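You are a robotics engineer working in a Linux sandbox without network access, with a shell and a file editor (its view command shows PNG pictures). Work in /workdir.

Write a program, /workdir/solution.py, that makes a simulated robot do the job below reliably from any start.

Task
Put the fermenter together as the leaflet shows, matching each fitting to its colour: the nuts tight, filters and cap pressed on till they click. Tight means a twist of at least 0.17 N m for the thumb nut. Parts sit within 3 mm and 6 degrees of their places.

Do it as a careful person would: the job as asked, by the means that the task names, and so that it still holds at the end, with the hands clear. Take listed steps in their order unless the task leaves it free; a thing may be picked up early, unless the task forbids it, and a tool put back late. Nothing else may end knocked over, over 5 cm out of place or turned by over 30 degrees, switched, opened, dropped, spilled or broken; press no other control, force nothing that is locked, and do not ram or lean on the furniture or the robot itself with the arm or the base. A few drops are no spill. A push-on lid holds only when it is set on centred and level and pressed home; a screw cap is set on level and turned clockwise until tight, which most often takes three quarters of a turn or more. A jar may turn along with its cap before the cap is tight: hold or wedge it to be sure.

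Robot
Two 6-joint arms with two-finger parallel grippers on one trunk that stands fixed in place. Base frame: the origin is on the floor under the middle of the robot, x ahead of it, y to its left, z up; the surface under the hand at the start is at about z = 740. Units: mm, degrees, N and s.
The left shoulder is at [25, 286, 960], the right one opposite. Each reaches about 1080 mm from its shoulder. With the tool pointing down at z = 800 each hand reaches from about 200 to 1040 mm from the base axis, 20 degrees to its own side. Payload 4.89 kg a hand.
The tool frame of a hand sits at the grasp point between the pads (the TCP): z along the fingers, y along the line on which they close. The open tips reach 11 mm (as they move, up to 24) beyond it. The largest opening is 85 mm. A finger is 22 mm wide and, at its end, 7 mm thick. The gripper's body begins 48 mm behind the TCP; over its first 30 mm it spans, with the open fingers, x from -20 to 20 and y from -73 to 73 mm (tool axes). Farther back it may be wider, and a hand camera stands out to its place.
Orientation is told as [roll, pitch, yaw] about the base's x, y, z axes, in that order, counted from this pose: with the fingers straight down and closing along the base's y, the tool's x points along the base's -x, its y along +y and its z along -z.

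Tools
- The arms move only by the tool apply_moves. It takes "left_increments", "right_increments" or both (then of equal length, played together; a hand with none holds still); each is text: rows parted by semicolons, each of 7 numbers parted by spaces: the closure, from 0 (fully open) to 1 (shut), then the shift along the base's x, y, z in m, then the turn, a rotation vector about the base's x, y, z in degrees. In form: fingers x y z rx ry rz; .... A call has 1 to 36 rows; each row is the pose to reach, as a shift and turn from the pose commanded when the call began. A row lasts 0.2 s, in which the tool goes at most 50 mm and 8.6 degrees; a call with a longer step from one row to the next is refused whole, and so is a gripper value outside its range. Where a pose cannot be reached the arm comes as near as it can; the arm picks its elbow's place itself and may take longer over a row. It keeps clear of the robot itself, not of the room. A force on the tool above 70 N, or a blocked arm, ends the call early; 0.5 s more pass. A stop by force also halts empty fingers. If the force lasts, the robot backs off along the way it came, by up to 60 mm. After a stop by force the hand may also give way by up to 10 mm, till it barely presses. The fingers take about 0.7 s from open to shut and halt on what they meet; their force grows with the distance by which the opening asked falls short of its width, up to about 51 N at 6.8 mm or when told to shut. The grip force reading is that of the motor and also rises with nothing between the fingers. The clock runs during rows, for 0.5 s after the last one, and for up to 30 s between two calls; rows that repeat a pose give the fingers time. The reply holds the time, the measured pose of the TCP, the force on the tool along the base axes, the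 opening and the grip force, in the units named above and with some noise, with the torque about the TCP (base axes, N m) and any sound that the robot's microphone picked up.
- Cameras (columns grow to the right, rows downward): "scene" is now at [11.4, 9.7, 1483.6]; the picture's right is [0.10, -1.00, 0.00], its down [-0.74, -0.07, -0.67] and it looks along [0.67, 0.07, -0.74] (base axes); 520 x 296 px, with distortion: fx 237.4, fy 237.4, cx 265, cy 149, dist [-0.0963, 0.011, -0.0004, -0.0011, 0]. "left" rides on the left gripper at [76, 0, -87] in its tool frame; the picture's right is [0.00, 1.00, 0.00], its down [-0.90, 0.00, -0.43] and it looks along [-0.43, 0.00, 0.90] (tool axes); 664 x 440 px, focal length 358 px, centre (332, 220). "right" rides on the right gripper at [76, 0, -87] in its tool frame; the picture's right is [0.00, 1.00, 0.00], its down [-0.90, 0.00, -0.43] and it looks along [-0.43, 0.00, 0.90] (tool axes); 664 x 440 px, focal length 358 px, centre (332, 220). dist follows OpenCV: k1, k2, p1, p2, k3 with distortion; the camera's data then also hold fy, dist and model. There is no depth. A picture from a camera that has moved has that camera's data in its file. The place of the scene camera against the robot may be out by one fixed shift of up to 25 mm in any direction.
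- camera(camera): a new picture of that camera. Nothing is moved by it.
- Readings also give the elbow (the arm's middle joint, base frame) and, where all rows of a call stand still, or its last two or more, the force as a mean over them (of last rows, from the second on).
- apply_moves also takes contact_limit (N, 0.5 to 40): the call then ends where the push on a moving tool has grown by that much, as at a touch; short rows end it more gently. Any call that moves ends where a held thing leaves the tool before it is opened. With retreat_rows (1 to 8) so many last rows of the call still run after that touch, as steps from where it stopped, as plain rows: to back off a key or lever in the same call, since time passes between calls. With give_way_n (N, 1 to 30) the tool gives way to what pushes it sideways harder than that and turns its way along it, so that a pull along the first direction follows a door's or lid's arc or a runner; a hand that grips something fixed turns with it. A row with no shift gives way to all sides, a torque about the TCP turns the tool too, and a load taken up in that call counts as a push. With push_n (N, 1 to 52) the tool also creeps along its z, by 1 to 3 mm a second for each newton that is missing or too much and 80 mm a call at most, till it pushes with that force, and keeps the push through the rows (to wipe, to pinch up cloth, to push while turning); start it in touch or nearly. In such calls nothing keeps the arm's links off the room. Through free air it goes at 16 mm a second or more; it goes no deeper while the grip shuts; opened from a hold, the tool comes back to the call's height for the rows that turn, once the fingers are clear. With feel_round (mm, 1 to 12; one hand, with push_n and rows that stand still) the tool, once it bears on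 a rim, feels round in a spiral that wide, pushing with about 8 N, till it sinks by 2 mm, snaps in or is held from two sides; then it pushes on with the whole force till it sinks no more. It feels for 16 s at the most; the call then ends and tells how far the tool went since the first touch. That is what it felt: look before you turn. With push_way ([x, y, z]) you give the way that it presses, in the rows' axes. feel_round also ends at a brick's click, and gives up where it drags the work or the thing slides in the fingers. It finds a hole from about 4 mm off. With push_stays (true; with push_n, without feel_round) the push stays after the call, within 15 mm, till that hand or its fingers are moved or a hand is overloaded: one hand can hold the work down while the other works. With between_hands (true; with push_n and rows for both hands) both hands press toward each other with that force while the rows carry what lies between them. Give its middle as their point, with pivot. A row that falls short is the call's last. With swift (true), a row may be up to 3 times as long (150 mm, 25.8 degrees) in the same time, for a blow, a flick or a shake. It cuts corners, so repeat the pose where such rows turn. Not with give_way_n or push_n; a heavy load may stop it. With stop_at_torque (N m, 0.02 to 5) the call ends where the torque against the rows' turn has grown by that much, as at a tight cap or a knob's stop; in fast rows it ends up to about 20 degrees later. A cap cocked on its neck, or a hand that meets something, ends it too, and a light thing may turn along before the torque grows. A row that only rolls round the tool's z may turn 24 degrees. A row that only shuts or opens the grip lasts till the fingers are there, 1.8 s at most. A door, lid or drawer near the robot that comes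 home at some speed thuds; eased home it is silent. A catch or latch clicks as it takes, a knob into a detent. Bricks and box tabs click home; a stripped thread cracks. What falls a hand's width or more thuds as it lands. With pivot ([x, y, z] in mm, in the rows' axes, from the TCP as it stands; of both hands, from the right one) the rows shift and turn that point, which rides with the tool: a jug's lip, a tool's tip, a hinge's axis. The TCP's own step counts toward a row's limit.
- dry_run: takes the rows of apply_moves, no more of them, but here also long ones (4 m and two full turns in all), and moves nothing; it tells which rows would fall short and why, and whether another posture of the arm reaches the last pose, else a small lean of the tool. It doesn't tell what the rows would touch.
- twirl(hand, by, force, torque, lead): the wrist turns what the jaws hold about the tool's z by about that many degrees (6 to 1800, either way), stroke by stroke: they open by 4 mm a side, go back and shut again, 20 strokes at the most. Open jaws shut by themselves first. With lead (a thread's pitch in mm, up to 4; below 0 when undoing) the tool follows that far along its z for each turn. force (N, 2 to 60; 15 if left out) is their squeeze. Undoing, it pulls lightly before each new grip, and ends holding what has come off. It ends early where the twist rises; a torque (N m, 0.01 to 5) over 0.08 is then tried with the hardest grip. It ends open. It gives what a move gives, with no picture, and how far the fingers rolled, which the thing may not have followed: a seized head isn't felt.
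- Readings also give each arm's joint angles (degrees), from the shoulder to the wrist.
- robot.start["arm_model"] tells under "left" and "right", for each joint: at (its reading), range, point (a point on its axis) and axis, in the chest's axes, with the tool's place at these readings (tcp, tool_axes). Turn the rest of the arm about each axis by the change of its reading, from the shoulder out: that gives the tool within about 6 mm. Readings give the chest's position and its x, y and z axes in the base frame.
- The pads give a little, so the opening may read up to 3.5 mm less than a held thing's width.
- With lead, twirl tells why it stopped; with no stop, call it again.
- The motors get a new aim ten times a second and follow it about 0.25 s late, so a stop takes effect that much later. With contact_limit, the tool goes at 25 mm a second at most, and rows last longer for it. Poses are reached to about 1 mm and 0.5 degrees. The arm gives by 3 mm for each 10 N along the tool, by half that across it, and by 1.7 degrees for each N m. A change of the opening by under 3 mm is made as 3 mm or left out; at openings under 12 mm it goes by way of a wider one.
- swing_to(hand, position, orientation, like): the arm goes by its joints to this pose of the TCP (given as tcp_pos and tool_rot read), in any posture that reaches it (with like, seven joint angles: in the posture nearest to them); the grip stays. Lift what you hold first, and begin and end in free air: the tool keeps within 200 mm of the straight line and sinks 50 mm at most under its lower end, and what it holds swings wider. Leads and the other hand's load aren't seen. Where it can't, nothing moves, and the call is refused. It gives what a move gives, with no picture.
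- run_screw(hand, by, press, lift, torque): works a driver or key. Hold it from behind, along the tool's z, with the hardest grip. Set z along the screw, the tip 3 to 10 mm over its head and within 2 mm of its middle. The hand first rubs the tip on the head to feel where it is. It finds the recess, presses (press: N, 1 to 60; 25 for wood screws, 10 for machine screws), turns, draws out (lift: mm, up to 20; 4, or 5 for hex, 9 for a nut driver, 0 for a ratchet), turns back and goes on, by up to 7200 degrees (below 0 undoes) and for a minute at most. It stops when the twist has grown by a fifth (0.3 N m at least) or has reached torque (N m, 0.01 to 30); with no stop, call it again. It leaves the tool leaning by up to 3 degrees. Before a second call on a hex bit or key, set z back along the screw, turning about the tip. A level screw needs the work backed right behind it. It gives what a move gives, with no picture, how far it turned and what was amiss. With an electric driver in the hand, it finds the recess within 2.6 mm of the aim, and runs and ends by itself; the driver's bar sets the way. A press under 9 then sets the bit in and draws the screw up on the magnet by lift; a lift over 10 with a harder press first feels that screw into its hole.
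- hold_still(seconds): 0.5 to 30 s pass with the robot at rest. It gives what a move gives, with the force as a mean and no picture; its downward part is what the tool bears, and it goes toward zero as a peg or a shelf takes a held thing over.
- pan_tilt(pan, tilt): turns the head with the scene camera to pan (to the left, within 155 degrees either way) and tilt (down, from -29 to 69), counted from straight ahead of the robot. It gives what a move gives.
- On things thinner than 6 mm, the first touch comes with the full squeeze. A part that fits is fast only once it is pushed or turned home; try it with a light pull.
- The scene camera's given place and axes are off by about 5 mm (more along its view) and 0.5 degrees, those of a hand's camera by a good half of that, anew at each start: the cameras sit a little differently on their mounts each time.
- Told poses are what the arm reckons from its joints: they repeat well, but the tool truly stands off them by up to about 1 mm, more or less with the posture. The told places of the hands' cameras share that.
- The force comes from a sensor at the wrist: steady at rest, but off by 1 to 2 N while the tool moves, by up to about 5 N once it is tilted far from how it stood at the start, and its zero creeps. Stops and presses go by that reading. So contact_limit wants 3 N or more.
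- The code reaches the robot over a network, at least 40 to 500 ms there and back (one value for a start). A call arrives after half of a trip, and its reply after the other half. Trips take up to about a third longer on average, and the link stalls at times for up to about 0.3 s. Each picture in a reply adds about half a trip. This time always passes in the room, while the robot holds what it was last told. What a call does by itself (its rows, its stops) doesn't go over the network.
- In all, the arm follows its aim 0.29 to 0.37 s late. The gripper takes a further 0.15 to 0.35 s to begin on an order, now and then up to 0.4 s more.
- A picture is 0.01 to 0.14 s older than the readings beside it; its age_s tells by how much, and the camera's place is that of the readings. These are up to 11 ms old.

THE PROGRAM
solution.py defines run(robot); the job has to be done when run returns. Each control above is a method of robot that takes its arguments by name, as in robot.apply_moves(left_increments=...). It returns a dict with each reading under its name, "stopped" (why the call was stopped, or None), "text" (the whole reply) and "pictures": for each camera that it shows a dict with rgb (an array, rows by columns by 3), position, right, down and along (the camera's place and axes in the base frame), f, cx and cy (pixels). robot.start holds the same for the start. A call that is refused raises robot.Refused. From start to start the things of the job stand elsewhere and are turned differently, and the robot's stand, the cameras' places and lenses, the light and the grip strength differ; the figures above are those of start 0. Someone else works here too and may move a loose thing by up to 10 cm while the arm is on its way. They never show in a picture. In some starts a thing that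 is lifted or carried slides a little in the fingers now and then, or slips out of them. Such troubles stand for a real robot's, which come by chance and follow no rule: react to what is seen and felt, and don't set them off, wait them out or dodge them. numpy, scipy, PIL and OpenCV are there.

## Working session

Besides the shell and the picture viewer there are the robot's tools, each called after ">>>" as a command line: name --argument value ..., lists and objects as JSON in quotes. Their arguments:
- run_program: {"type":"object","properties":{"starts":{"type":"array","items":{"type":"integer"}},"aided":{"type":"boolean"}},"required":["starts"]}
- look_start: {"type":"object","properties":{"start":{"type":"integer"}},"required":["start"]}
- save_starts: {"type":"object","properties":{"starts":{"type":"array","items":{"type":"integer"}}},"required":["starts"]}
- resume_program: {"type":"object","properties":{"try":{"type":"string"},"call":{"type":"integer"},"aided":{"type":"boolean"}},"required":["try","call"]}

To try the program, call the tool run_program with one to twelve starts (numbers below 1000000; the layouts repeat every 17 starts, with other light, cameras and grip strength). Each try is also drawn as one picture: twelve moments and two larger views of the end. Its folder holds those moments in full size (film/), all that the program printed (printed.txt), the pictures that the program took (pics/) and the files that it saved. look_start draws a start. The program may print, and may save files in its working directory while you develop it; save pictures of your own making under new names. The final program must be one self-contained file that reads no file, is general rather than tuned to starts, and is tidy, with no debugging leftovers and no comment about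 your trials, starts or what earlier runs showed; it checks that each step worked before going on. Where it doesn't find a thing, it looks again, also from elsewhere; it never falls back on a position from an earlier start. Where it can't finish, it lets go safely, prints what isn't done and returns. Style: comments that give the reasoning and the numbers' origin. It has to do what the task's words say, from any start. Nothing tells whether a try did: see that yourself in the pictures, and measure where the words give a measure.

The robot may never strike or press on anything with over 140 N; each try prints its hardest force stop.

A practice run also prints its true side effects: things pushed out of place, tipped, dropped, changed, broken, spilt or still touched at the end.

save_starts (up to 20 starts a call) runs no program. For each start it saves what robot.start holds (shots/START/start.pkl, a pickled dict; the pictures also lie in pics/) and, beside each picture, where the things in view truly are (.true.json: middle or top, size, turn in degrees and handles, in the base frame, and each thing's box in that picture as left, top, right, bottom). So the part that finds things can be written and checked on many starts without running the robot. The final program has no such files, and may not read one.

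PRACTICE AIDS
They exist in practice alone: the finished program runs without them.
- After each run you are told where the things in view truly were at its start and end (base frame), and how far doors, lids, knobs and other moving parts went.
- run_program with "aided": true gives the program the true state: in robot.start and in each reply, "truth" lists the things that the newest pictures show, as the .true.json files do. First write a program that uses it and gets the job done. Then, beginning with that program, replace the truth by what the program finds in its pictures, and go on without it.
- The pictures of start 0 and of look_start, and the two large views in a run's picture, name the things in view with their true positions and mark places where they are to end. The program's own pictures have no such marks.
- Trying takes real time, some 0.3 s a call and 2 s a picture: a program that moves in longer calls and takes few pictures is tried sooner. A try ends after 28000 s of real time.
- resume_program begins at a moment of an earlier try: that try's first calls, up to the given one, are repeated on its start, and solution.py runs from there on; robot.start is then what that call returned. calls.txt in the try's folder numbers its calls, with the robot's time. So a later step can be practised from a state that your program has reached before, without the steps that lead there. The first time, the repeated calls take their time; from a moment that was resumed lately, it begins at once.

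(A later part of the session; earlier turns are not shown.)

```bash
cd /workdir; cat src/30_arm.py src/40_bench.py src/45_steps.py
```

```text
# -------------------------------------------------------------------------------------- arms

WIDEST = 85.0           # the fingers' largest opening
BRISK, CARRYING, GENTLE = 45.0, 30.0, 15.0      # mm a row; a part that slips should not be flung


@lru_cache(maxsize=None)
def hand_balls(gap):
    """The hand as balls (x, y, z, radius) in tool axes; on the fingers they are mere points."""
    tip, pad, across = tip_reach(gap), gap / 2, np.linspace(-1, 1, 5)       # no rod fits between the points
    balls = [(x * half, pad + y, tip - up, 0) for x in across for y in (0, 3.5, 7)
             for half, up in ((6, 0), (9.5, 1.6), (11, 5), (11, 12), (11, 20), (11, 28), (11, 37))]
    for share in np.linspace(0, 1, 9):                                      # the finger's back flares out
        balls += [(x * (7 + 6.5 * share), pad + 11 + 20 * share, tip - 7 - 40 * share, 0) for x in across]
    knuckle = np.array([pad + 25.5, tip - 51])
    elbow = np.array([55 + gap / 12, -62 - gap / 4])
    for share in np.linspace(0, 1, 5):                                      # outer and inner link
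        balls += [(x, *(knuckle + share * (elbow - knuckle)), 6.5) for x in (-7, 7)]
        balls += [(x, pad + 7.5 + share * (6 - pad), tip - 44.5 - share * 45, 6.5) for x in (-13, 13)]
    balls += [(x, -y, z, radius) for x, y, z, radius in balls]
    balls += [(0, y, -60, 14) for y in (-12, 0, 12)]                        # palm
    balls += [(0, 0, z, 44) for z in (-115, -150, -190)]                    # body
    balls += [(-42, y, z, 18) for y in (-9, 9) for z in (-88, -108)]        # box on its back
    balls += [(77, 0, -92, 23), (52, 0, -105, 14)]                          # camera and its stalk
    return np.array(balls)


class Arm:
    """One arm with its hand and camera."""

    def __init__(self, robot, side, work):
        self.robot, self.side = robot, side
        model = robot.start["arm_model"][side]
        points, axes = np.array(model["point"]), np.array(model["axis"])
        self.shoulder = points[0] + robot.start["chest position"]
        self.upper, self.fore = (np.linalg.norm(np.cross(points[end] - points[start], axes[1]))
                                 for start, end in ((1, 3), (3, 4)))
        self.offset = (points[6] - points[0]) @ axes[1]         # of the wrist from the arm's plane
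        self.link = abs((points[6] - points[5]) @ axes[5])
        self.length = abs((model["tcp"] - points[5]) @ axes[6])
        self._read(robot.start)
        self.aim = self.pose            # the commanded pose, from which rows are counted
        self.asked_gap = WIDEST
        self.told_mount = self.mount = None     # the camera in tool axes, as told and as it truly sits
        self.load = self.hold = None            # the part in the hand, and its pose in tool axes
        self.clicked = False                    # whether a click was heard while this arm worked
        self.troubles = []                      # poses in which the step went wrong: others are tried next
        # An idle hand waits high up, swung outwards from the work.
        self.home, self.other_home = (
            pose_at(shoulder + polar(340, heading(work - shoulder) + 60 * np.sign(shoulder[1]), 160), FINGERS_DOWN)
            for shoulder in (self.shoulder, self.shoulder * (1, -1, 1)))

    def _read(self, reply):
        roll, pitch, yaw = reply[self.side + "_tool_rot"]
        self.pose = pose_at(reply[self.side + "_tcp_pos"], turn(yaw, pitch, roll) @ FINGERS_DOWN)
        self.force = np.array(reply.get(self.side + "_mean force", reply[self.side + "_contact_force"]))
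        self.torque = np.array(reply[self.side + "_ft_torque"])
        self.gap = reply[self.side + "_finger_gap"]

    # -- what the arm can reach

    def _wrist(self, pose):
        """Bearing of the arm's plane, and the wrist's three joints from the hand inwards."""
        outer = pose[:3, 3] - self.length * pose[:3, 2]
        out = outer - self.shoulder
        bearing = heading(out) - np.degrees(np.arcsin(np.clip(self.offset / np.hypot(*out[:2]), -1, 1)))
        across = polar(1, bearing + 90)
        middle = outer - self.link * unit(np.cross(pose[:3, 2], across))
        return bearing, np.array([outer, middle, middle - self.offset * across])

    def off_trunk(self, place):
        """The level way out to a place from the line between the shoulders."""
        half = abs(self.shoulder[1])
        return place[:2] - (self.shoulder[0], np.clip(place[1], -half, half))

    def slack(self, pose):
        """How much farther the arm could stretch; negative where the pose is not to be had."""
        _, (outer, middle, inner) = self._wrist(pose)
        stretch = np.linalg.norm(inner - self.shoulder)
        spin = angle(unit(middle - outer), pose[:3, 0])         # the last joint turns 170 at most
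        if spin > 163 or stretch < 220 or min(np.hypot(*self.off_trunk(joint)) for joint in (outer, middle)) < 130:
            return -100.0                                       # folded up, or at the trunk
        if any(np.hypot(*joint[:2] - self.other_home[:2, 3]) < 260
               or np.linalg.norm(joint - self.shoulder * (1, -1, 1)) < 310 for joint in (outer, middle, inner)):
            return -100.0                                       # at the other arm's hand or shoulder
        return self.upper + self.fore - 8 - stretch             # the model is good to 6 mm

    def troubles_near(self, pose):
        return sum(np.hypot(*(pose - other)[:2, 3]) < 70 and np.linalg.norm(turn_between(pose, other)) < 25
                   for other in self.troubles)

    def bearing(self, place):
        """The yaw at which a hand that points down at this place has its last joint centred."""
        return self._wrist(pose_at(place, FINGERS_DOWN))[0]

    def balls(self, pose, gap):
        """Hand, wrist, forearm and load as balls in the base frame."""
        hand = hand_balls(round(self.gap if self.load else gap))
        if self.load:
            hand = np.vstack([hand, np.pad(apply(self.hold, self.load.kind.shape.hull), ((0, 0), (0, 1)))])
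        joints = self._wrist(pose)[1]
        # The elbow is always bent upwards, so the line to the shoulder is the forearm's worst case.
        forearm = joints[2] + np.outer((70, 140, 210), unit(self.shoulder + 80 * UP - joints[2]))
        links = np.vstack([joints, (joints[1] + joints[2]) / 2, forearm])
        return np.vstack([np.c_[apply(pose, hand[:, :3]), hand[:, 3]], np.c_[links, [78] * 4 + [62] * 3]])

    def way(self, start, goal):
        """Poses from start to goal, 20 mm or 10 degrees apart."""
        return self.between(start, goal, np.linspace(0, 1, 3 + int(span(start, goal) / 20)))

    def between(self, start, goal, shares):
        """Poses on the way: turning the way round that the wrist allows, and drawn in to stay in reach."""
        angles = []
        for pose in (start, goal):
            roll, pitch, yaw = Rotation.from_matrix(pose[:3, :3] @ FINGERS_DOWN).as_euler("xyz", degrees=True)
            bearing = self._wrist(pose)[0]
            angles.append(np.array([bearing + wrap(yaw - bearing), pitch, roll]))
        least = min(0, self.slack(start), self.slack(goal))
        poses = []
        for share in shares:
            pose = pose_at(start[:3, 3] + share * (goal[:3, 3] - start[:3, 3]),
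                           turn(*angles[0] + share * (angles[1] - angles[0])) @ FINGERS_DOWN)
            poses.append(self.within_reach(pose, least) if share < 1 else goal)
        return poses

    def within_reach(self, pose, least=0.0):
        for _ in range(3):
            bearing, joints = self._wrist(pose)
            excess = np.linalg.norm(joints[2] - self.shoulder) - (self.upper + self.fore - 8 - least)
            pose = shifted(pose, polar(-1.1 * max(excess, 0), bearing))
        return pose

    # -- moving

    def play(self, path, **options):
        """Go along a path, a row for each entry: a pose, or a new opening.  Tells why it stopped, if it did."""
        path = list(path)
        while path:
            poses, rows, vector = [self.aim], [], np.zeros(3)
            # Beyond 120 degrees, rotation vectors keep even steps only about one fixed axis.
            while path and len(rows) < 36 and (np.linalg.norm(vector) < 120 or np.hypot(*vector[:2]) < 3):
                pose = path.pop(0)
                if np.isscalar(pose):
                    self.asked_gap, pose = pose, poses[-1]
                before, vector = vector, turn_between(self.aim, pose)
                if np.linalg.norm(vector - before) > 180:
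                    vector -= 360 * unit(vector)
                poses.append(pose)
                rows.append([1 - self.asked_gap / WIDEST, *(pose - self.aim)[:3, 3] / 1000, *vector])
            stop = self._send(poses, "; ".join(" ".join(f"{value:.5f}" for value in row) for row in rows), options)
            if stop:
                return stop
        return None

    def _send(self, poses, rows, options):
        try:
            reply = self.robot.apply_moves(**{self.side + "_increments": rows}, **options)
        except self.robot.Refused as refusal:
            raise Setback(f"a move was refused ({refusal})") from refusal
        self._read(reply)
        self.clicked |= any(sound in str(reply.get("heard")) for sound in ("snap", "click"))
        stop = reply["stopped"] or ("out of reach" if "short by" in reply["text"] else None)
        if stop and "row's line" in stop:
            line = [blend(start, end, k / 20) for start, end in zip(poses, poses[1:]) for k in range(21)]
            self.aim = min(line, key=lambda pose: np.hypot(distance(pose, self.pose),
                                                           np.linalg.norm(turn_between(pose, self.pose))))
        else:
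            self.aim = self.pose if stop or "push_n" in options else poses[-1]
        if self.load:
            self.load.pose = self.pose @ self.hold
            if self.gap < 1.5 or "left the tool" in str(stop):
                name, self.load = self.load.name, None
                raise Setback(f"the {name} slipped out of the fingers")
        return stop

    def rows(self, start, goal, pace=BRISK):
        """Rows that set off and arrive gently, within the limits of 50 mm and 8.6 degrees a row."""
        shares = np.linspace(0, 1, 41)
        fine = [start] + self.between(start, goal, shares[1:])
        effort = np.cumsum([0] + [max(distance(a, b) / pace, np.linalg.norm(turn_between(a, b)) / 7, 1e-6)
                                  for a, b in zip(fine, fine[1:])])
        speeds = [1.0] if effort[-1] < 0.3 else [0.4] + [1.0] * int(np.ceil(effort[-1] - 0.8)) + [0.4]
        marks = np.cumsum(speeds)[:-1] / sum(speeds) * effort[-1]
        return self.between(start, goal, np.interp(marks, effort, shares)) + [goal]

    def move(self, *stations, pace=BRISK):
        """Move through free air and come to rest; an opening among the poses is taken on there."""
        path, goal = [], self.aim
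        for station in stations:
            if not np.isscalar(station):
                path, goal = path + self.rows(goal, station, pace), station
            elif station != self.asked_gap:
                path.append(station)
        stop = self.play(path + [goal] * 2)
        # After a stop or a push the commanded pose is only known roughly; each arrival tells it better.
        if not stop and distance(self.pose, goal) > 2:
            self.aim = self.pose
            stop = self.play(self.rows(self.aim, goal, pace) + [goal] * 2)
        if stop or distance(self.pose, goal) > 6:
            raise Setback(f"the {self.side} hand did not arrive ({stop or 'it stands off its aim'})")
        self.aim = blend(self.aim, self.pose, 0.3)

    def feel(self, goal, limit, pace=5.0):
        """Go straight towards a pose until the push has grown by limit; tells whether it met something."""
        count = 1 + int(distance(self.aim, goal) / pace + np.linalg.norm(turn_between(self.aim, goal)) / 7)
        path = [blend(self.aim, goal, (k + 1) / count) for k in range(count)]
        return self.play(path, contact_limit=limit) is not None

    def grip(self, gap):
        self.play([gap, self.aim])

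    def withdraw(self, by):
        self.move(shifted(self.aim, UP * by), pace=GENTLE)

    # -- looking

    def _picture(self):
        return self.robot.camera(camera=self.side)["pictures"][self.side]

    def calibrate(self):
        """The camera sits a few mm off its told place; the open pads in its picture tell how."""
        pads = pads_shape(85.4, tip_reach(85.4))                # 85.4 at the end stop
        for ahead in (0, 60, 120):                              # other places give other backgrounds
            self.move(WIDEST, shifted(self.home, (ahead, 0, 0)))
            picture = self._picture()
            told = told_camera(picture)
            shots = [Shot(picture, told)]
            tool, _ = fit(pads, self.pose, shots, (3, 3, 4, 0, 0, 0), about=told)
            tool, score = fit(pads, tool, shots, (2, 2, 2, 0.3, 0.3, 0.3), about=told)
            if score > 0.6:
                self.told_mount, self.mount = inverse(self.pose) @ told, inverse(tool) @ told
                log("calibrated", self.side, score, self.mount[:3, 3] - self.told_mount[:3, 3])  # dev
                return
        raise Setback(f"the {self.side} fingers don't stand out in their camera's picture")

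    def shoot(self):
        picture = self._picture()
        tool = told_camera(picture) @ inverse(self.told_mount)
        return Shot(picture, tool @ self.mount, tool, self.gap)

    def viewpoint(self, target, axes, range_, off_centre=(0, 0)):
        """The pose with these tool axes from which the camera has the target in view."""
        camera = pose_at(axes=axes) @ self.mount
        sight = camera[:3, :3] @ unit(np.array([*off_centre, 1.0]))
        return pose_at(target - range_ * sight - camera[:3, 3], axes)


def tool_axes(yaw, lean=0.0):
    """Fingers leaning out towards the bearing yaw; the camera is on the opposite side."""
    return turn(yaw, -lean) @ FINGERS_DOWN


# ------------------------------------------------------------------------ the bench, as known

class Thing:
    """Something on the table, as it was last seen."""

    def __init__(self, name, pose):
        self.name, self.kind, self.pose = name, KINDS[name], pose
        self.mounted = False

    @property
    def middle(self):
        return apply(self.pose, self.kind.looks(self.pose).middle)

    @property
    def standing(self):
        return abs(self.pose[2, 2]) > 0.9

    @property
    def racked(self):
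        return self.kind.shape.foot < 0 and self.standing and not self.mounted

    def prisms(self):
        """Its bulk as columns: x, y, cos and sin of the yaw, half length and width, radius, bore, top."""
        shape, axis = self.kind.shape, self.pose[:3, 2]
        rows = []
        for x, y, z0, r0, z1, r1, bore in shape.cones + shape.bulk:
            centre, half, radius = apply(self.pose, (x, y, (z0 + z1) / 2)), (z1 - z0) / 2, max(r0, r1)
            level, steep = np.hypot(*axis[:2]), abs(axis[2])
            top = centre[2] + half * steep + radius * level
            if self.standing:
                rows.append((*centre[:2], 1, 0, 0, 0, radius, bore, top))
            else:
                rows.append((*centre[:2], *axis[:2] / level, half * level + radius * steep, radius, 0, 0, top))
        for x, y, length, width, top in shape.blocks:
            centre = apply(self.pose, (x, y, top))
            rows.append((*centre[:2], *unit(self.pose[:2, 0]), length, width, 0, 0, centre[2]))
        return rows


class Room:
    """The free space over the table.  Obstacles reach down to it, so straight up is always free."""

    def __init__(self, things, table):
        self.table = table
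        self.prisms = np.array([row for thing in things for row in thing.prisms()]).reshape(-1, 9)

    def around(self, balls):
        """The least distance from these balls to anything; distances over 40 aren't told apart."""
        reach = self.prisms[:, 4:7].sum(1, keepdims=True) + 40
        near = ((self.prisms[:, :2] > (balls[:, :2] - balls[:, 3:]).min(0) - reach)
                & (self.prisms[:, :2] < (balls[:, :2] + balls[:, 3:]).max(0) + reach)).all(1)
        x, y, cos, sin, length, width, radius, bore, top = self.prisms[near].T[:, :, None]
        dx, dy = balls[:, 0] - x, balls[:, 1] - y
        along, across = np.abs(dx * cos + dy * sin) - length, np.abs(dy * cos - dx * sin) - width
        core = np.hypot(np.maximum(along, 0), np.maximum(across, 0)) + np.minimum(np.maximum(along, across), 0)
        beside, above = np.maximum(core - radius, np.where(bore > 0, bore - core, -1e3)), balls[:, 2] - top
        apart = np.where((beside > 0) & (above > 0), np.hypot(beside, above), np.maximum(beside, above))
        return float(min((apart - balls[:, 3]).min(initial=40), (balls[:, 2] - balls[:, 3]).min() - self.table))


# ------------------------------------------------------------------------------ grasp planning

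@dataclass
class Grasp:
    pose: np.ndarray        # of the tool, in the part's axes
    width: float
    point: np.ndarray       # where the pads press on the part, in tool axes
    opening: float          # of the fingers as they come
    cost: float


@dataclass
class Plan:
    cost: float
    thing: Thing
    arm: Arm
    grasp: Grasp
    goal: np.ndarray        # the part's pose at the end, turned as suits the arm
    entry: float            # how far it has to come straight down there


YAWS = np.arange(0, 360, 10)
YAW_POSES = [pose_at(axes=turn(yaw)) for yaw in YAWS]
APPROACH = 32.0         # the last stretch down to a part is felt out
TILTS = sorted({sign * tilt for sign in (1, -1) for tilt in (0, 10, 20, 30, 45, 60, 75, 90, 120, 135, 150)}, key=abs)


def grasps(kind):
    """The pads close across the part's axis, and the hand may tilt about their line."""
    for (off_axis, top, width, length), tilt in itertools.product(kind.grips, TILTS):
        # Where room is short, the fingers open less and take less of it, at last only with one corner.
        corner = -5.7 * np.sign(tilt * (90 - abs(tilt)))
        for across, depth, below_top, play, cost in ((0, 0.5 * length, 0.5 * length, 11, 0),
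                                                     (0, 0.35 * length, 0.35 * length, 7, 1),
                                                     (corner, 5.3, 2.5, 7, 4)):
            axes, point = tool_axes(0, tilt), np.array([across, 0, tip_reach(width) - depth])
            height = top - below_top if abs(tilt) <= 90 else top - length + below_top / 2 - 2
            # Tilted back, the hand hides what a long part does below the pads from its own camera.
            cost += 2 * (tilt < 0 and top - kind.shape.foot > 70)
            for side in (1, -1) if off_axis else (1,):
                yield Grasp(pose_at((0, side * off_axis, height) - axes @ point, axes), width, point, width + play, cost)


def rough_grasps(kind):
    """Good enough to lay a short part elsewhere that lies on its side: askew, or by its two ends."""
    shape = kind.shape
    for grasp, skew in itertools.product(grasps(kind), (-20, 20)):
        if 60 <= round(angle(grasp.pose[:3, 2], -UP)) <= 120:
            twist = pose_at(grasp.point, turn(skew)) @ pose_at(-grasp.point)
            yield replace(grasp, pose=grasp.pose @ twist, width=grasp.width + 1.5, opening=grasp.opening + 4,
                          cost=grasp.cost + 3)
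    length = shape.top - shape.foot
    for roll in (80, 90, 100, -80, -90, -100):
        axes, point = turn(roll=roll), UP * (tip_reach(length) - 5.3)
        yield Grasp(pose_at(shape.middle - axes @ point, axes), length, point, length + 7, 3)


def presses(kind):
    """The shut fingertips just over a part's top; tilted, they bear with their round corner."""
    for tilt in TILTS:
        axes, corner = tool_axes(0, tilt), np.array([5.7 * np.sign(tilt), 0, tip_reach(0) - 5.3])
        yield Grasp(pose_at(UP * (kind.shape.top + 5.3 + 1.5) - axes @ corner, axes), 0, corner, 0, 0)


def stance_costs(arm, grasp, pose, rooms, lift):
    """What it costs, for each of the yaws, to have the hand on a part in this pose; inf if it can't."""
    costs = np.full(len(YAWS), np.inf)
    for k, yaw in enumerate(YAW_POSES):
        tool = pose @ yaw @ grasp.pose
        if tool[2, 2] > -0.49 or abs(tool[2, 1]) > 0.27:        # leans over 60, or sideways over 15
            continue
        if min(arm.slack(tool), arm.slack(shifted(tool, UP * lift))) < 0:
            continue
        balls = arm.balls(tool, grasp.opening)
        own, others = (room.around(balls) for room in rooms)
        # The fingers must also be clear when shut, or they would pinch a neighbour with the part.
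        if min(own, others) > 0.7 and rooms[1].around(arm.balls(tool, max(0, grasp.width - 2))) > 0.7:
            costs[k] = (angle(tool[:3, 2], -UP) / 25 + 6 / (others + 1)
                        + 8 * abs(tool[2, 1])
                        + 1.5 * max(0, -tool[2, 0])             # a low camera sees little
                        + 3 * arm.troubles_near(tool)
                        + max(0, 25 - arm.slack(shifted(tool, UP * (lift + 40)))) / 40
                        + (wrap(heading(-tool[:3, 0]) - arm.bearing(tool[:3, 3])) / 180) ** 2)
    return costs


def stances(arms, choices, thing, others, table):
    """Each arm with each of these grasps on a mounted part, and their costs in each of the yaws."""
    rooms = Room([thing], table), Room(others, -np.inf)
    for arm, grasp in itertools.product(arms, choices):
        costs = grasp.cost + stance_costs(arm, grasp, pose_at(thing.pose[:3, 3]), rooms, APPROACH)
        if np.isfinite(costs).any():
            yield arm, grasp, costs


def best_plan(arms, thing, goal, entry, others, table, keyed=True):
    """The arm and grasp that take a thing to this goal most easily, or None.

    Unless it is keyed, it may end in any turn.
    """
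    crowd = Room(others, -np.inf)
    here, there = ((Room([Thing(thing.name, pose)], table), crowd) for pose in (thing.pose, goal))
    period = thing.kind.repeat if keyed and thing.kind.repeat else YAWS[1]
    mismatch = np.where((YAWS[:, None] - YAWS) % period, np.inf, 0)
    best = None
    rough = not (keyed or thing.standing) and abs(goal[2, 2]) < 0.1 and thing.kind.shape.top - thing.kind.shape.foot < 50
    for grasp, arm in itertools.product([*grasps(thing.kind), *(rough_grasps(thing.kind) if rough else ())], arms):
        leans = sum(angle((pose @ grasp.pose)[:3, 2], -UP) for pose in (thing.pose, goal) if pose[2, 2] > 0.9)
        if best and best.cost < grasp.cost + leans / 25:
            continue
        pick = stance_costs(arm, grasp, thing.pose, here, draw_out(thing))
        if np.isfinite(pick).any():
            costs = grasp.cost + mismatch + pick[:, None] + stance_costs(arm, grasp, goal, there, entry + 8)
            first, last = np.unravel_index(np.argmin(costs), costs.shape)
            if costs[first, last] < (best.cost if best else np.inf):
                best = Plan(costs[first, last], thing, arm, replace(grasp, pose=YAW_POSES[first] @ grasp.pose),
                            goal @ YAW_POSES[last - first], entry)
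    return best


def draw_out(thing):
    """How far it has to be lifted straight up: a stem must leave its hole."""
    return max(APPROACH, 12 - thing.standing * thing.kind.shape.foot)


def rack_under(fittings):
    """The rack, from the row of fittings that hang in it."""
    places = np.array([thing.pose[:3, 3] for thing in fittings])
    along = np.linalg.svd(places - places.mean(0))[2][0]
    return Thing("rack", pose_at(places.mean(0) - UP * RACK_TOP, turn(heading(along))))


# -------------------------------------------------------------------------- the leaflet's steps

@dataclass(eq=False)
class Step:
    part: str
    base: str               # the part by which its seat is found
    seat: tuple             # where its origin comes to rest, in the base's axes
    entry: float            # how far above the seat it first can touch
    finish: str = "rest"    # or "screw", or "click"
    yaw: float = 0.0


PLATE_TOP = 6.0
THREAD = 5.3            # a loose nut rests on the start of the thread, this far over the plate


def into_port(part, colour):
    return Step(part, "head plate", (*PORTS[colour], PORT_HEIGHT), -KINDS[part].shape.foot)


NUTS = [Step("nut", "head plate", (*rod, PLATE_TOP + THREAD), 10, "screw") for rod in RODS]
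STEPS = [
    Step("vessel", "stand", (0, 0, 18), ROD_TOP - 18),
    Step("cage", "vessel", (0, 0, 5.5), 95, yaw=30),
    Step("stirrer", "cage", (0, 0, 22), 27),
    Step("gasket", "vessel", (0, 0, 93), 7),
    Step("head plate", "stand", (0, 0, 122.3), 30),
    *NUTS,
    into_port("temperature probe", "yellow"),
    into_port("oxygen probe", "blue"),
    into_port("acidity probe", "red"),
    into_port("sampling pipe", "orange"),
    into_port("exhaust cooler", "purple"),
    into_port("air pipe", "green"),
    Step("cap", "sampling pipe", (0, 0, 30), 10, "click"),
    Step("exhaust filter", "exhaust cooler", (0, 0, 52), 10, "click"),
    Step("air filter", "air pipe", (0, 0, 30), 10, "click"),
    Step("motor", "head plate", (0, 0, 11.7), 95),
]
```

```bash
cd /workdir; cat src/50_work.py src/55_wrench.py
```

```text
# ---------------------------------------------------------------------- moving about, looking

SURE, LIKELY, FAINT, ABSENT = 0.62, 0.48, 0.38, 0.22        # scores of a match between a model and a picture

# Beyond the stand and to its left: eight views of 800 x 440 mm show each place at least twice.
LOOKOUTS = [(-220, 140), (-220, 420), (90, 420), (90, 140), (-220, -140), (90, -140), (90, -420), (-220, -420)]

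# Yaw and lean of the hand: for views of the table, and for near looks from above or at a slant.
SIDES = [(0, -10), (140, -20), (-70, -20)]
STEEP = [(0, -5), (70, -20), (140, -20), (-70, -20)]
SLANTED = [(70, 5), (-70, 5), (0, 20), (140, -5)]


def is_reversed(kind, pose, shots):
    """A part may look much the same end for end: does the other way round match it better?"""
    def score(way):                     # an end that is out of sight speaks neither for nor against
        return np.nan_to_num([fit(shape, way, shots, (0.6, 0.6, 0, 0, 0, 0), others=[(kind.shape, way)])[1]
                              for shape in (kind.shape, kind.ends)], nan=0.45).mean()

    log("    ends", score(pose), score(kind.reversed(pose)))  # dev
    return score(kind.reversed(pose)) > score(pose) + 0.05


class Bench:
    """Keeps track of where things are, and moves the arms about among them."""

    def __init__(self, robot):
        self.table = 740.0              # as the task tells it, until it is measured
        head = told_camera(robot.start["pictures"]["scene"])    # the trunk may not face the work, the head does
        self.gaze = head[:3, 3] + head[:3, 2] * (self.table - head[2, 3]) / head[2, 2]
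        self.arms = [Arm(robot, side, self.gaze) for side in ("left", "right")]
        self.things = []                # those whose place is known, but for what a hand holds
        self.lookouts = []              # the middles of views that cover the table
        self.outline = None             # within it there surely is table

    def named(self, name):
        return [thing for thing in self.things if thing.name == name]

    def others(self, thing):
        return [other for other in self.things if other is not thing]

    def covers(self, thing):
        """What may stand between a thing and the camera."""
        return [(other.kind.shape, other.pose) for other in self.others(thing) + [arm.load for arm in self.arms]
                if other and np.hypot(*(other.middle - thing.middle)[:2]) < 200]

    def inside(self, place):
        """How far a place lies within the outline of the things as they first stood."""
        return -np.inf if self.outline is None else cv2.pointPolygonTest(self.outline, np.float32(place[:2]), True)

    def arm_for(self, place):
        return self.arms[int(place[1] < 100)]

    def travel(self, arm, goal, gap=None):
        """Go up, across and down, over everything on the way; the other arm makes room first."""
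        if not arm.load and arm.gap > arm.asked_gap + 2:        # a setback has left it gripping something
            arm.grip(min(WIDEST, arm.gap + 10))
        for other in self.arms:
            if other is not arm and goal is not arm.home and distance(other.aim, other.home) > 5:
                self.travel(other, other.home)
        start, gap = arm.aim, arm.asked_gap if gap is None else gap
        # Into a long way a loose part may have been moved unseen: they are up to 100 high, most under 40.
        room = Room(self.things, self.table + (20 if arm.load else 90) * (span(start, goal) > 200))
        ends = [room.around(arm.balls(start, arm.gap)) - 1, room.around(arm.balls(goal, gap)) - 1]
        margin = 25 if span(start, goal) > 60 else min(25, *ends)

        # A load rises in steps, no sooner than it must: should it slip, it has not far to fall.
        stations, end = [], shifted(goal, UP * min(0, (start - goal)[2, 3])) if arm.load else goal
        for height in np.arange(min(start[2, 3], goal[2, 3], 1240), 1250, 15):
            up, over = (arm.within_reach(shifted(pose, UP * max(0, height - pose[2, 3]))) for pose in (start, end))
            way = arm.way(up, over)
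            free = list(itertools.takewhile(lambda pose: room.around(arm.balls(pose, gap)) >= margin, way))
            if len(free) == len(way):
                break
            if arm.load and len(free) > 3:
                stations, start = stations + [up, free[-2]], free[-2]
        arm.move(*stations, up, gap, over, goal, pace=CARRYING if arm.load else BRISK)

    def hidden(self, thing, eye):
        return any(shape.hides(apply(inverse(pose), [thing.middle]), apply(inverse(pose), eye), roughly=True)[0]
                   for shape, pose in self.covers(thing))

    def look_at(self, arm, thing, sides=STEEP, axes=None, gap=None):
        """Take a picture of a thing from as near as shows all of it and leaves the hand room.

        Unless the hand's axes are given, the first of the sides is taken that has it in sight.
        """
        if gap is None:                 # so the fingers hide least
            gap = WIDEST if thing.kind.shape.radius < 30 else 0
        room, poses = Room(self.things, self.table), []
        choices = [tool_axes(arm.bearing(thing.middle) + yaw, lean) for yaw, lean in sides]
        for choice in choices if axes is None else [axes]:
            pose = arm.viewpoint(thing.middle, choice, 185 + 1.2 * thing.kind.shape.radius)
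            while room.around(arm.balls(arm.within_reach(pose), gap)) < 25:
                pose = shifted(pose, 10 * UP - 10 * choice @ arm.mount[:3, 2])
            poses.append(arm.within_reach(pose))
        pose = min(poses, key=lambda pose: (arm.slack(pose) < -5, self.hidden(thing, (pose @ arm.mount)[:3, 3])))
        self.travel(arm, pose, gap)
        return arm.shoot()

    def refit(self, thing, shots, spread):
        """Measure a thing anew, if it shows within about spread of its place; returns the score."""
        shape, covers = thing.kind.looks(thing.pose), self.covers(thing)
        if thing.standing:
            about = pose_at(thing.middle)
            doubts = (spread, spread, 0.8, 0, 0, spread * (thing.kind.repeat > 0))
        else:
            about = pose_at(thing.middle, turn(heading(thing.pose[:3, 2])))
            doubts = (spread, spread, 0.8, 0, 1.5, 2 * spread)
        pose, score = fit(shape, thing.pose, shots, doubts, about, covers)
        log("  refit", thing.name, round(score, 2), pose[:3, 3] - thing.pose[:3, 3], turn_between(thing.pose, pose))  # dev
        show(shots[-1], [(shape, pose, covers)], f"{thing.name} {score:4.2f}")  # dev
        if score > FAINT:
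            thing.pose = pose
        return score

    @property
    def anchor(self):
        """The part that tells best where the fermenter stands."""
        return next(thing for thing in self.named("head plate") + self.named("stand") if thing.mounted)

    def follow(self, shot, spread=1.5):
        """The stand is loose: measure it anew, and let all that is mounted go along."""
        anchor, before = self.anchor, self.anchor.pose
        score = self.refit(anchor, [shot], spread)
        for thing in self.others(anchor):
            if thing.mounted:
                thing.pose = anchor.pose @ inverse(before) @ thing.pose
        return score

    def find_fermenter(self):
        anchor = self.anchor
        if self.follow(self.look_at(self.arm_for(anchor.middle), anchor), 4) > FAINT:
            return
        for side in SIDES:
            _, shot = self.overview(anchor.middle, *side)
            for score, pose in detect(anchor.kind, np.eye(4), shot, anchor.pose[2, 3], 1.0):
                if score > FAINT:
                    change = pose @ inverse(anchor.pose)
                    for thing in self.things:
                        thing.pose = change @ thing.pose if thing.mounted else thing.pose
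                    return
        raise Setback("the fermenter is not to be seen")

    def overview(self, place, yaw=0.0, lean=-10.0):
        """A picture of the table around a place, from well above the leaflet's top (270)."""
        arm = self.arm_for(place)
        target = np.array([*place[:2], self.table])
        pose = arm.viewpoint(target, tool_axes(arm.bearing(target) + yaw, lean), 440)
        pose[2, 3] = self.table + 335
        out = arm.off_trunk(pose[:3, 3])
        pose[:2, 3] += unit(out) * max(0, 320 - np.hypot(*out))
        self.travel(arm, arm.within_reach(pose), WIDEST)
        return arm, arm.shoot()

    def confirm(self, thing, arm):
        """Take two near looks at a sighting, to tell whether it is true and which way the part rests."""
        ways, shots = [Thing(thing.name, thing.pose)], []
        for sides in (STEEP, SLANTED):
            shots.append(self.look_at(arm, thing, sides))
            found = [Thing(thing.name, pose) for rest in thing.kind.rests.values()
                     for _, pose in detect(thing.kind, rest, shots[-1], self.table, 1.0, 2)]
            ways += [way for way in found if np.linalg.norm(way.middle - thing.middle) < 20]
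            scores = np.nan_to_num([self.refit(way, shots, 3) for way in ways])
            log("  confirm", [(round(float(score), 2), round(angle(way.pose[:3, 2], UP))) for score, way in zip(scores, ways)])  # dev
            if scores.max() < FAINT:
                return False
            thing.pose = ways[scores.argmax()].pose
        if not thing.standing and is_reversed(thing.kind, thing.pose, shots):
            thing.pose = thing.kind.reversed(thing.pose)
        return any(self.refit(thing, [shot], 1.5) > LIKELY for shot in shots)

    def spot(self, wanted, views, fallen=False):
        """Enter those of the wanted things that show in these views; returns the names left over."""
        left = []
        for name in sorted(set(wanted), key=lambda name: (-KINDS[name].shape.radius, name)):
            kind, count, sightings = KINDS[name], wanted.count(name), []
            rests = list(kind.rests.values())[:None if fallen else 1]
            for (arm, shot), rest in itertools.product(views, rests):
                for score, pose in detect(kind, rest, shot, self.table, 1.0, 4 if name == "nut" else 1 + fallen):
                    thing = Thing(name, pose)
                    # No hand goes far from the other things for a doubtful match: walls may be there.
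                    near = self.inside(thing.middle) > -200 or score > SURE and rest is rests[0]
                    if score > FAINT and near and not self.hidden(thing, shot.camera[:3, 3]):
                        sightings.append((score, thing, arm))
            for score, thing, arm in sorted(sightings, key=lambda sighting: -sighting[0]):
                # Large things come first, so that a port or a print isn't taken for a small part.
                if not count or Room(self.things, -np.inf).around(np.r_[thing.middle, 2][None]) < 0:
                    continue
                log("sighted", name, round(score, 2), thing.middle)  # dev
                if score > SURE and thing.standing and not fallen or self.confirm(thing, arm):
                    self.things.append(thing)
                    count -= 1
            left += [name] * count
        return left

    def search(self, wanted, near):
        """Look for things, first around a place, then everywhere and from other sides."""
        places = sorted(self.lookouts, key=lambda place: np.linalg.norm(place - near))
        for place, side in [(near, side) for side in SIDES] + [(place, side) for side in SIDES for place in places]:
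            if wanted:
                try:
                    wanted = self.spot(wanted, [self.overview(place, *side)], fallen=True)
                except Setback as setback:
                    print(f"A view is left out: {setback}.")
        return wanted

    def find_stand(self):
        """Its rough pose, from where the head looks or from beside that."""
        for side, across in itertools.product(SIDES, (0, -250, 250)):
            _, shot = self.overview(self.gaze + polar(across, heading(self.gaze) + 90), *side)
            for score, pose in detect(KINDS["stand"], np.eye(4), shot, self.table, 6):
                if score > LIKELY:
                    return pose
        raise Setback("the stand is nowhere to be seen")

    def survey(self):
        """Find the table's height and everything on it."""
        self.things = []
        for arm in self.arms:
            self.travel(arm, arm.home)
        for arm in self.arms:
            arm.calibrate()
        pose = self.find_stand()
        self.lookouts = [pose[:3, 3] + turn(heading(pose[:3, 3])) @ (ahead, across, 0) for ahead, across in LOOKOUTS]
        views = [self.overview(place) for place in self.lookouts]
        shots = [shot for _, shot in views]

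        # Seen from several places, the stand tells the table's height, and which are its wide rods.
        fits = [fit(KINDS["stand"].shape, pose @ pose_at(axes=turn(yaw)), shots, (3, 3, 5, 0, 0, 2))
                for yaw in (0, 90, 180, 270)]
        log("stand", [round(score, 2) for _, score in fits])  # dev
        stand = Thing("stand", max(fits, key=lambda match: match[1])[0])
        stand.mounted, self.things, self.table = True, [stand], stand.pose[2, 3]
        log("table", self.table, stand.pose[:3, 3] - pose[:3, 3])  # dev
        missing = self.spot(["leaflet", "holder"] + [step.part for step in STEPS], views)
        if len(self.things) > 2:
            self.outline = cv2.convexHull(np.float32([thing.pose[:2, 3] for thing in self.things]))
        log("missing", missing)  # dev
        self.search(self.spot(missing, views), stand.middle)
        for thing in self.things:
            if thing.standing:
                self.refit(thing, shots, 1.5)
        fittings = [thing for thing in self.things if thing.racked]
        if len(fittings) > 1:
            self.things.append(rack_under(fittings))

    def free_spots(self, thing):
        """Places on the table with room around them, the best for both arms first."""
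        room, spots = Room(self.others(thing), -np.inf), []
        places = [place for place in itertools.product(range(420, 820, 20), range(-800, 800, 20))
                  if self.inside(place) > 35]
        size = np.linalg.norm(thing.kind.shape.hull - thing.kind.shape.middle, axis=1).max()
        space = {place: room.around(np.array([[*place, self.table, size + 15]])) for place in places}
        for place in sorted(places, key=lambda place: np.hypot(place[0] - 600, place[1]) - 5 * space[place]):
            if space[place] > 0 and all(np.hypot(*np.subtract(place, spot)) > 80 for spot in spots):
                spots.append(place)
        return spots[:6]


# ------------------------------------------------------------------------------- turning nuts

PITCH = 1.0             # of the M6 rods
TIGHT = 0.25            # N m: the 0.17 asked for, and four times the reading's noise


def longest_swing(costs):
    """The ends of the longest unbroken run of yaws in which a stance can be had."""
    runs = [np.argmax(np.isinf(np.r_[np.roll(costs, -k), np.inf])) for k in range(len(YAWS))]
    return YAWS[np.argmax(runs)] + np.array([0, (max(runs) - 1) * YAWS[1]])


class Wrench:
    """A hand that turns a nut on its rod, stroke by stroke.

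    Unlike the robot's own twirl it can lean, to reach a far rod, and keeps the camera off things.
    """

    def __init__(self, bench, nut):
        def merit(stance):              # a unit of cost is worth 30 degrees of stroke
            return np.ptp(longest_swing(stance[2])) - 30 * stance[2].min()

        best = max(stances(bench.arms, grasps(nut.kind), nut, bench.others(nut), bench.table), key=merit, default=None)
        if best is None or np.ptp(longest_swing(best[2])) < 30:
            raise Setback("no hand has room to turn the nut")
        self.nut, self.arm, self.grasp = nut, best[0], best[1]
        self.end, self.start = longest_swing(best[2])           # clockwise, the yaw falls
        self.stroke = self.start - self.end
        log("  wrench", self.arm.side, self.stroke, angle(self.grasp.pose[:3, 2], -UP), self.grasp.opening, self.arm.slack(self._pose(self.start)))  # dev
        bench.travel(self.arm, shifted(self._pose(self.start), UP * APPROACH), self.grasp.opening)
        bench.follow(self.arm.shoot())
        if self.arm.feel(self._pose(self.start), 6):
            raise Setback("the fingers met something on their way down to the nut")

    def _pose(self, yaw):
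        return pose_at(self.nut.pose[:3, 3], turn(yaw)) @ self.grasp.pose

    @property
    def _yaw(self):
        middle = (self.start + self.end) / 2
        return middle + wrap(heading((self.arm.aim @ inverse(self.grasp.pose))[:3, 0]) - middle)

    def _arc(self, to, pitch=0.0):
        """Rows to this yaw: 24 degrees are allowed for a mere roll, 8.6 for a leaning hand."""
        pace = 22 if angle(self.grasp.pose[:3, 2], -UP) < 1 else 8
        yaws = np.linspace(self._yaw, to, 2 + int(abs(to - self._yaw) / pace))
        return [shifted(self._pose(yaw), UP * pitch * (yaw - yaws[0]) / 360) for yaw in yaws]

    def _turn(self, to, **options):
        before = self._yaw
        stop = self.arm.play(self._arc(to, PITCH), **options)
        self.nut.pose = shifted(self.nut.pose, UP * PITCH * (self._yaw - before) / 360)
        return stop

    def _twist(self):
        """The torque against a clockwise turn, about the rod."""
        lever = (self.arm.pose - self.nut.pose)[:3, 3] / 1000
        return (self.arm.torque + np.cross(lever, self.arm.force))[2]

    def _take(self, yaw, gap):
        """Take a new grip in this yaw; returns what the twist read with the fingers still free."""
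        self.arm.play([self.grasp.opening, *self._arc(yaw)])
        zero = self._twist()
        self.arm.grip(gap)
        if abs(self.arm.gap - self.grasp.width) > 3:
            self.release()
            raise Setback("the fingers missed the nut on its rod")
        return zero

    def release(self):
        self.arm.grip(self.grasp.opening)

    def spin(self, degrees):
        """Turn the nut that far clockwise, or until it binds."""
        while abs(degrees) > 1:
            first, stroke = self.start if degrees > 0 else self.end, np.clip(degrees, -self.stroke, self.stroke)
            self._take(first, self.grasp.width - 4)
            f0 = self.arm.force  # dev
            degrees = 0 if self._turn(first - stroke, stop_at_torque=0.2) else degrees - stroke
            log("    stroke", round(degrees), f0, self.arm.force, self._twist(), self.arm.gap)  # dev
        self.release()

    def tighten(self):
        """Turn until the nut is tight, by small steps once it bears; returns how far that was."""
        turned, small_steps = 0, 2
        while turned < 360 * THREAD / PITCH:
            zero, twist = self._take(self.start, 0), 0.0
            twists = []  # dev
            while self._yaw > self.end + 1 and twist < TIGHT:
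                # The twist grows by up to 0.04 N m a degree, and a fast turn stops 20 degrees late.
                if small_steps:
                    self._turn(max(self.end, self._yaw - 6))
                    twist = self._twist() - zero
                    small_steps = 3 if twist > 0.06 else small_steps - 1
                elif self._turn(self.end, stop_at_torque=0.12):
                    small_steps = 4
                twists.append(round(twist * 100))  # dev
            turned += self.start - self._yaw
            log("    twists", round(turned), zero, *twists, self.arm.force)  # dev
            if twist >= TIGHT:
                self.release()          # the sensor's zero shifts as the hand turns: read it again
                log("    released", twist + zero - self._twist())  # dev
                if twist + zero - self._twist() > TIGHT - 0.03:
                    return turned
        self.release()
        raise Setback("a nut keeps turning without getting tight")
```

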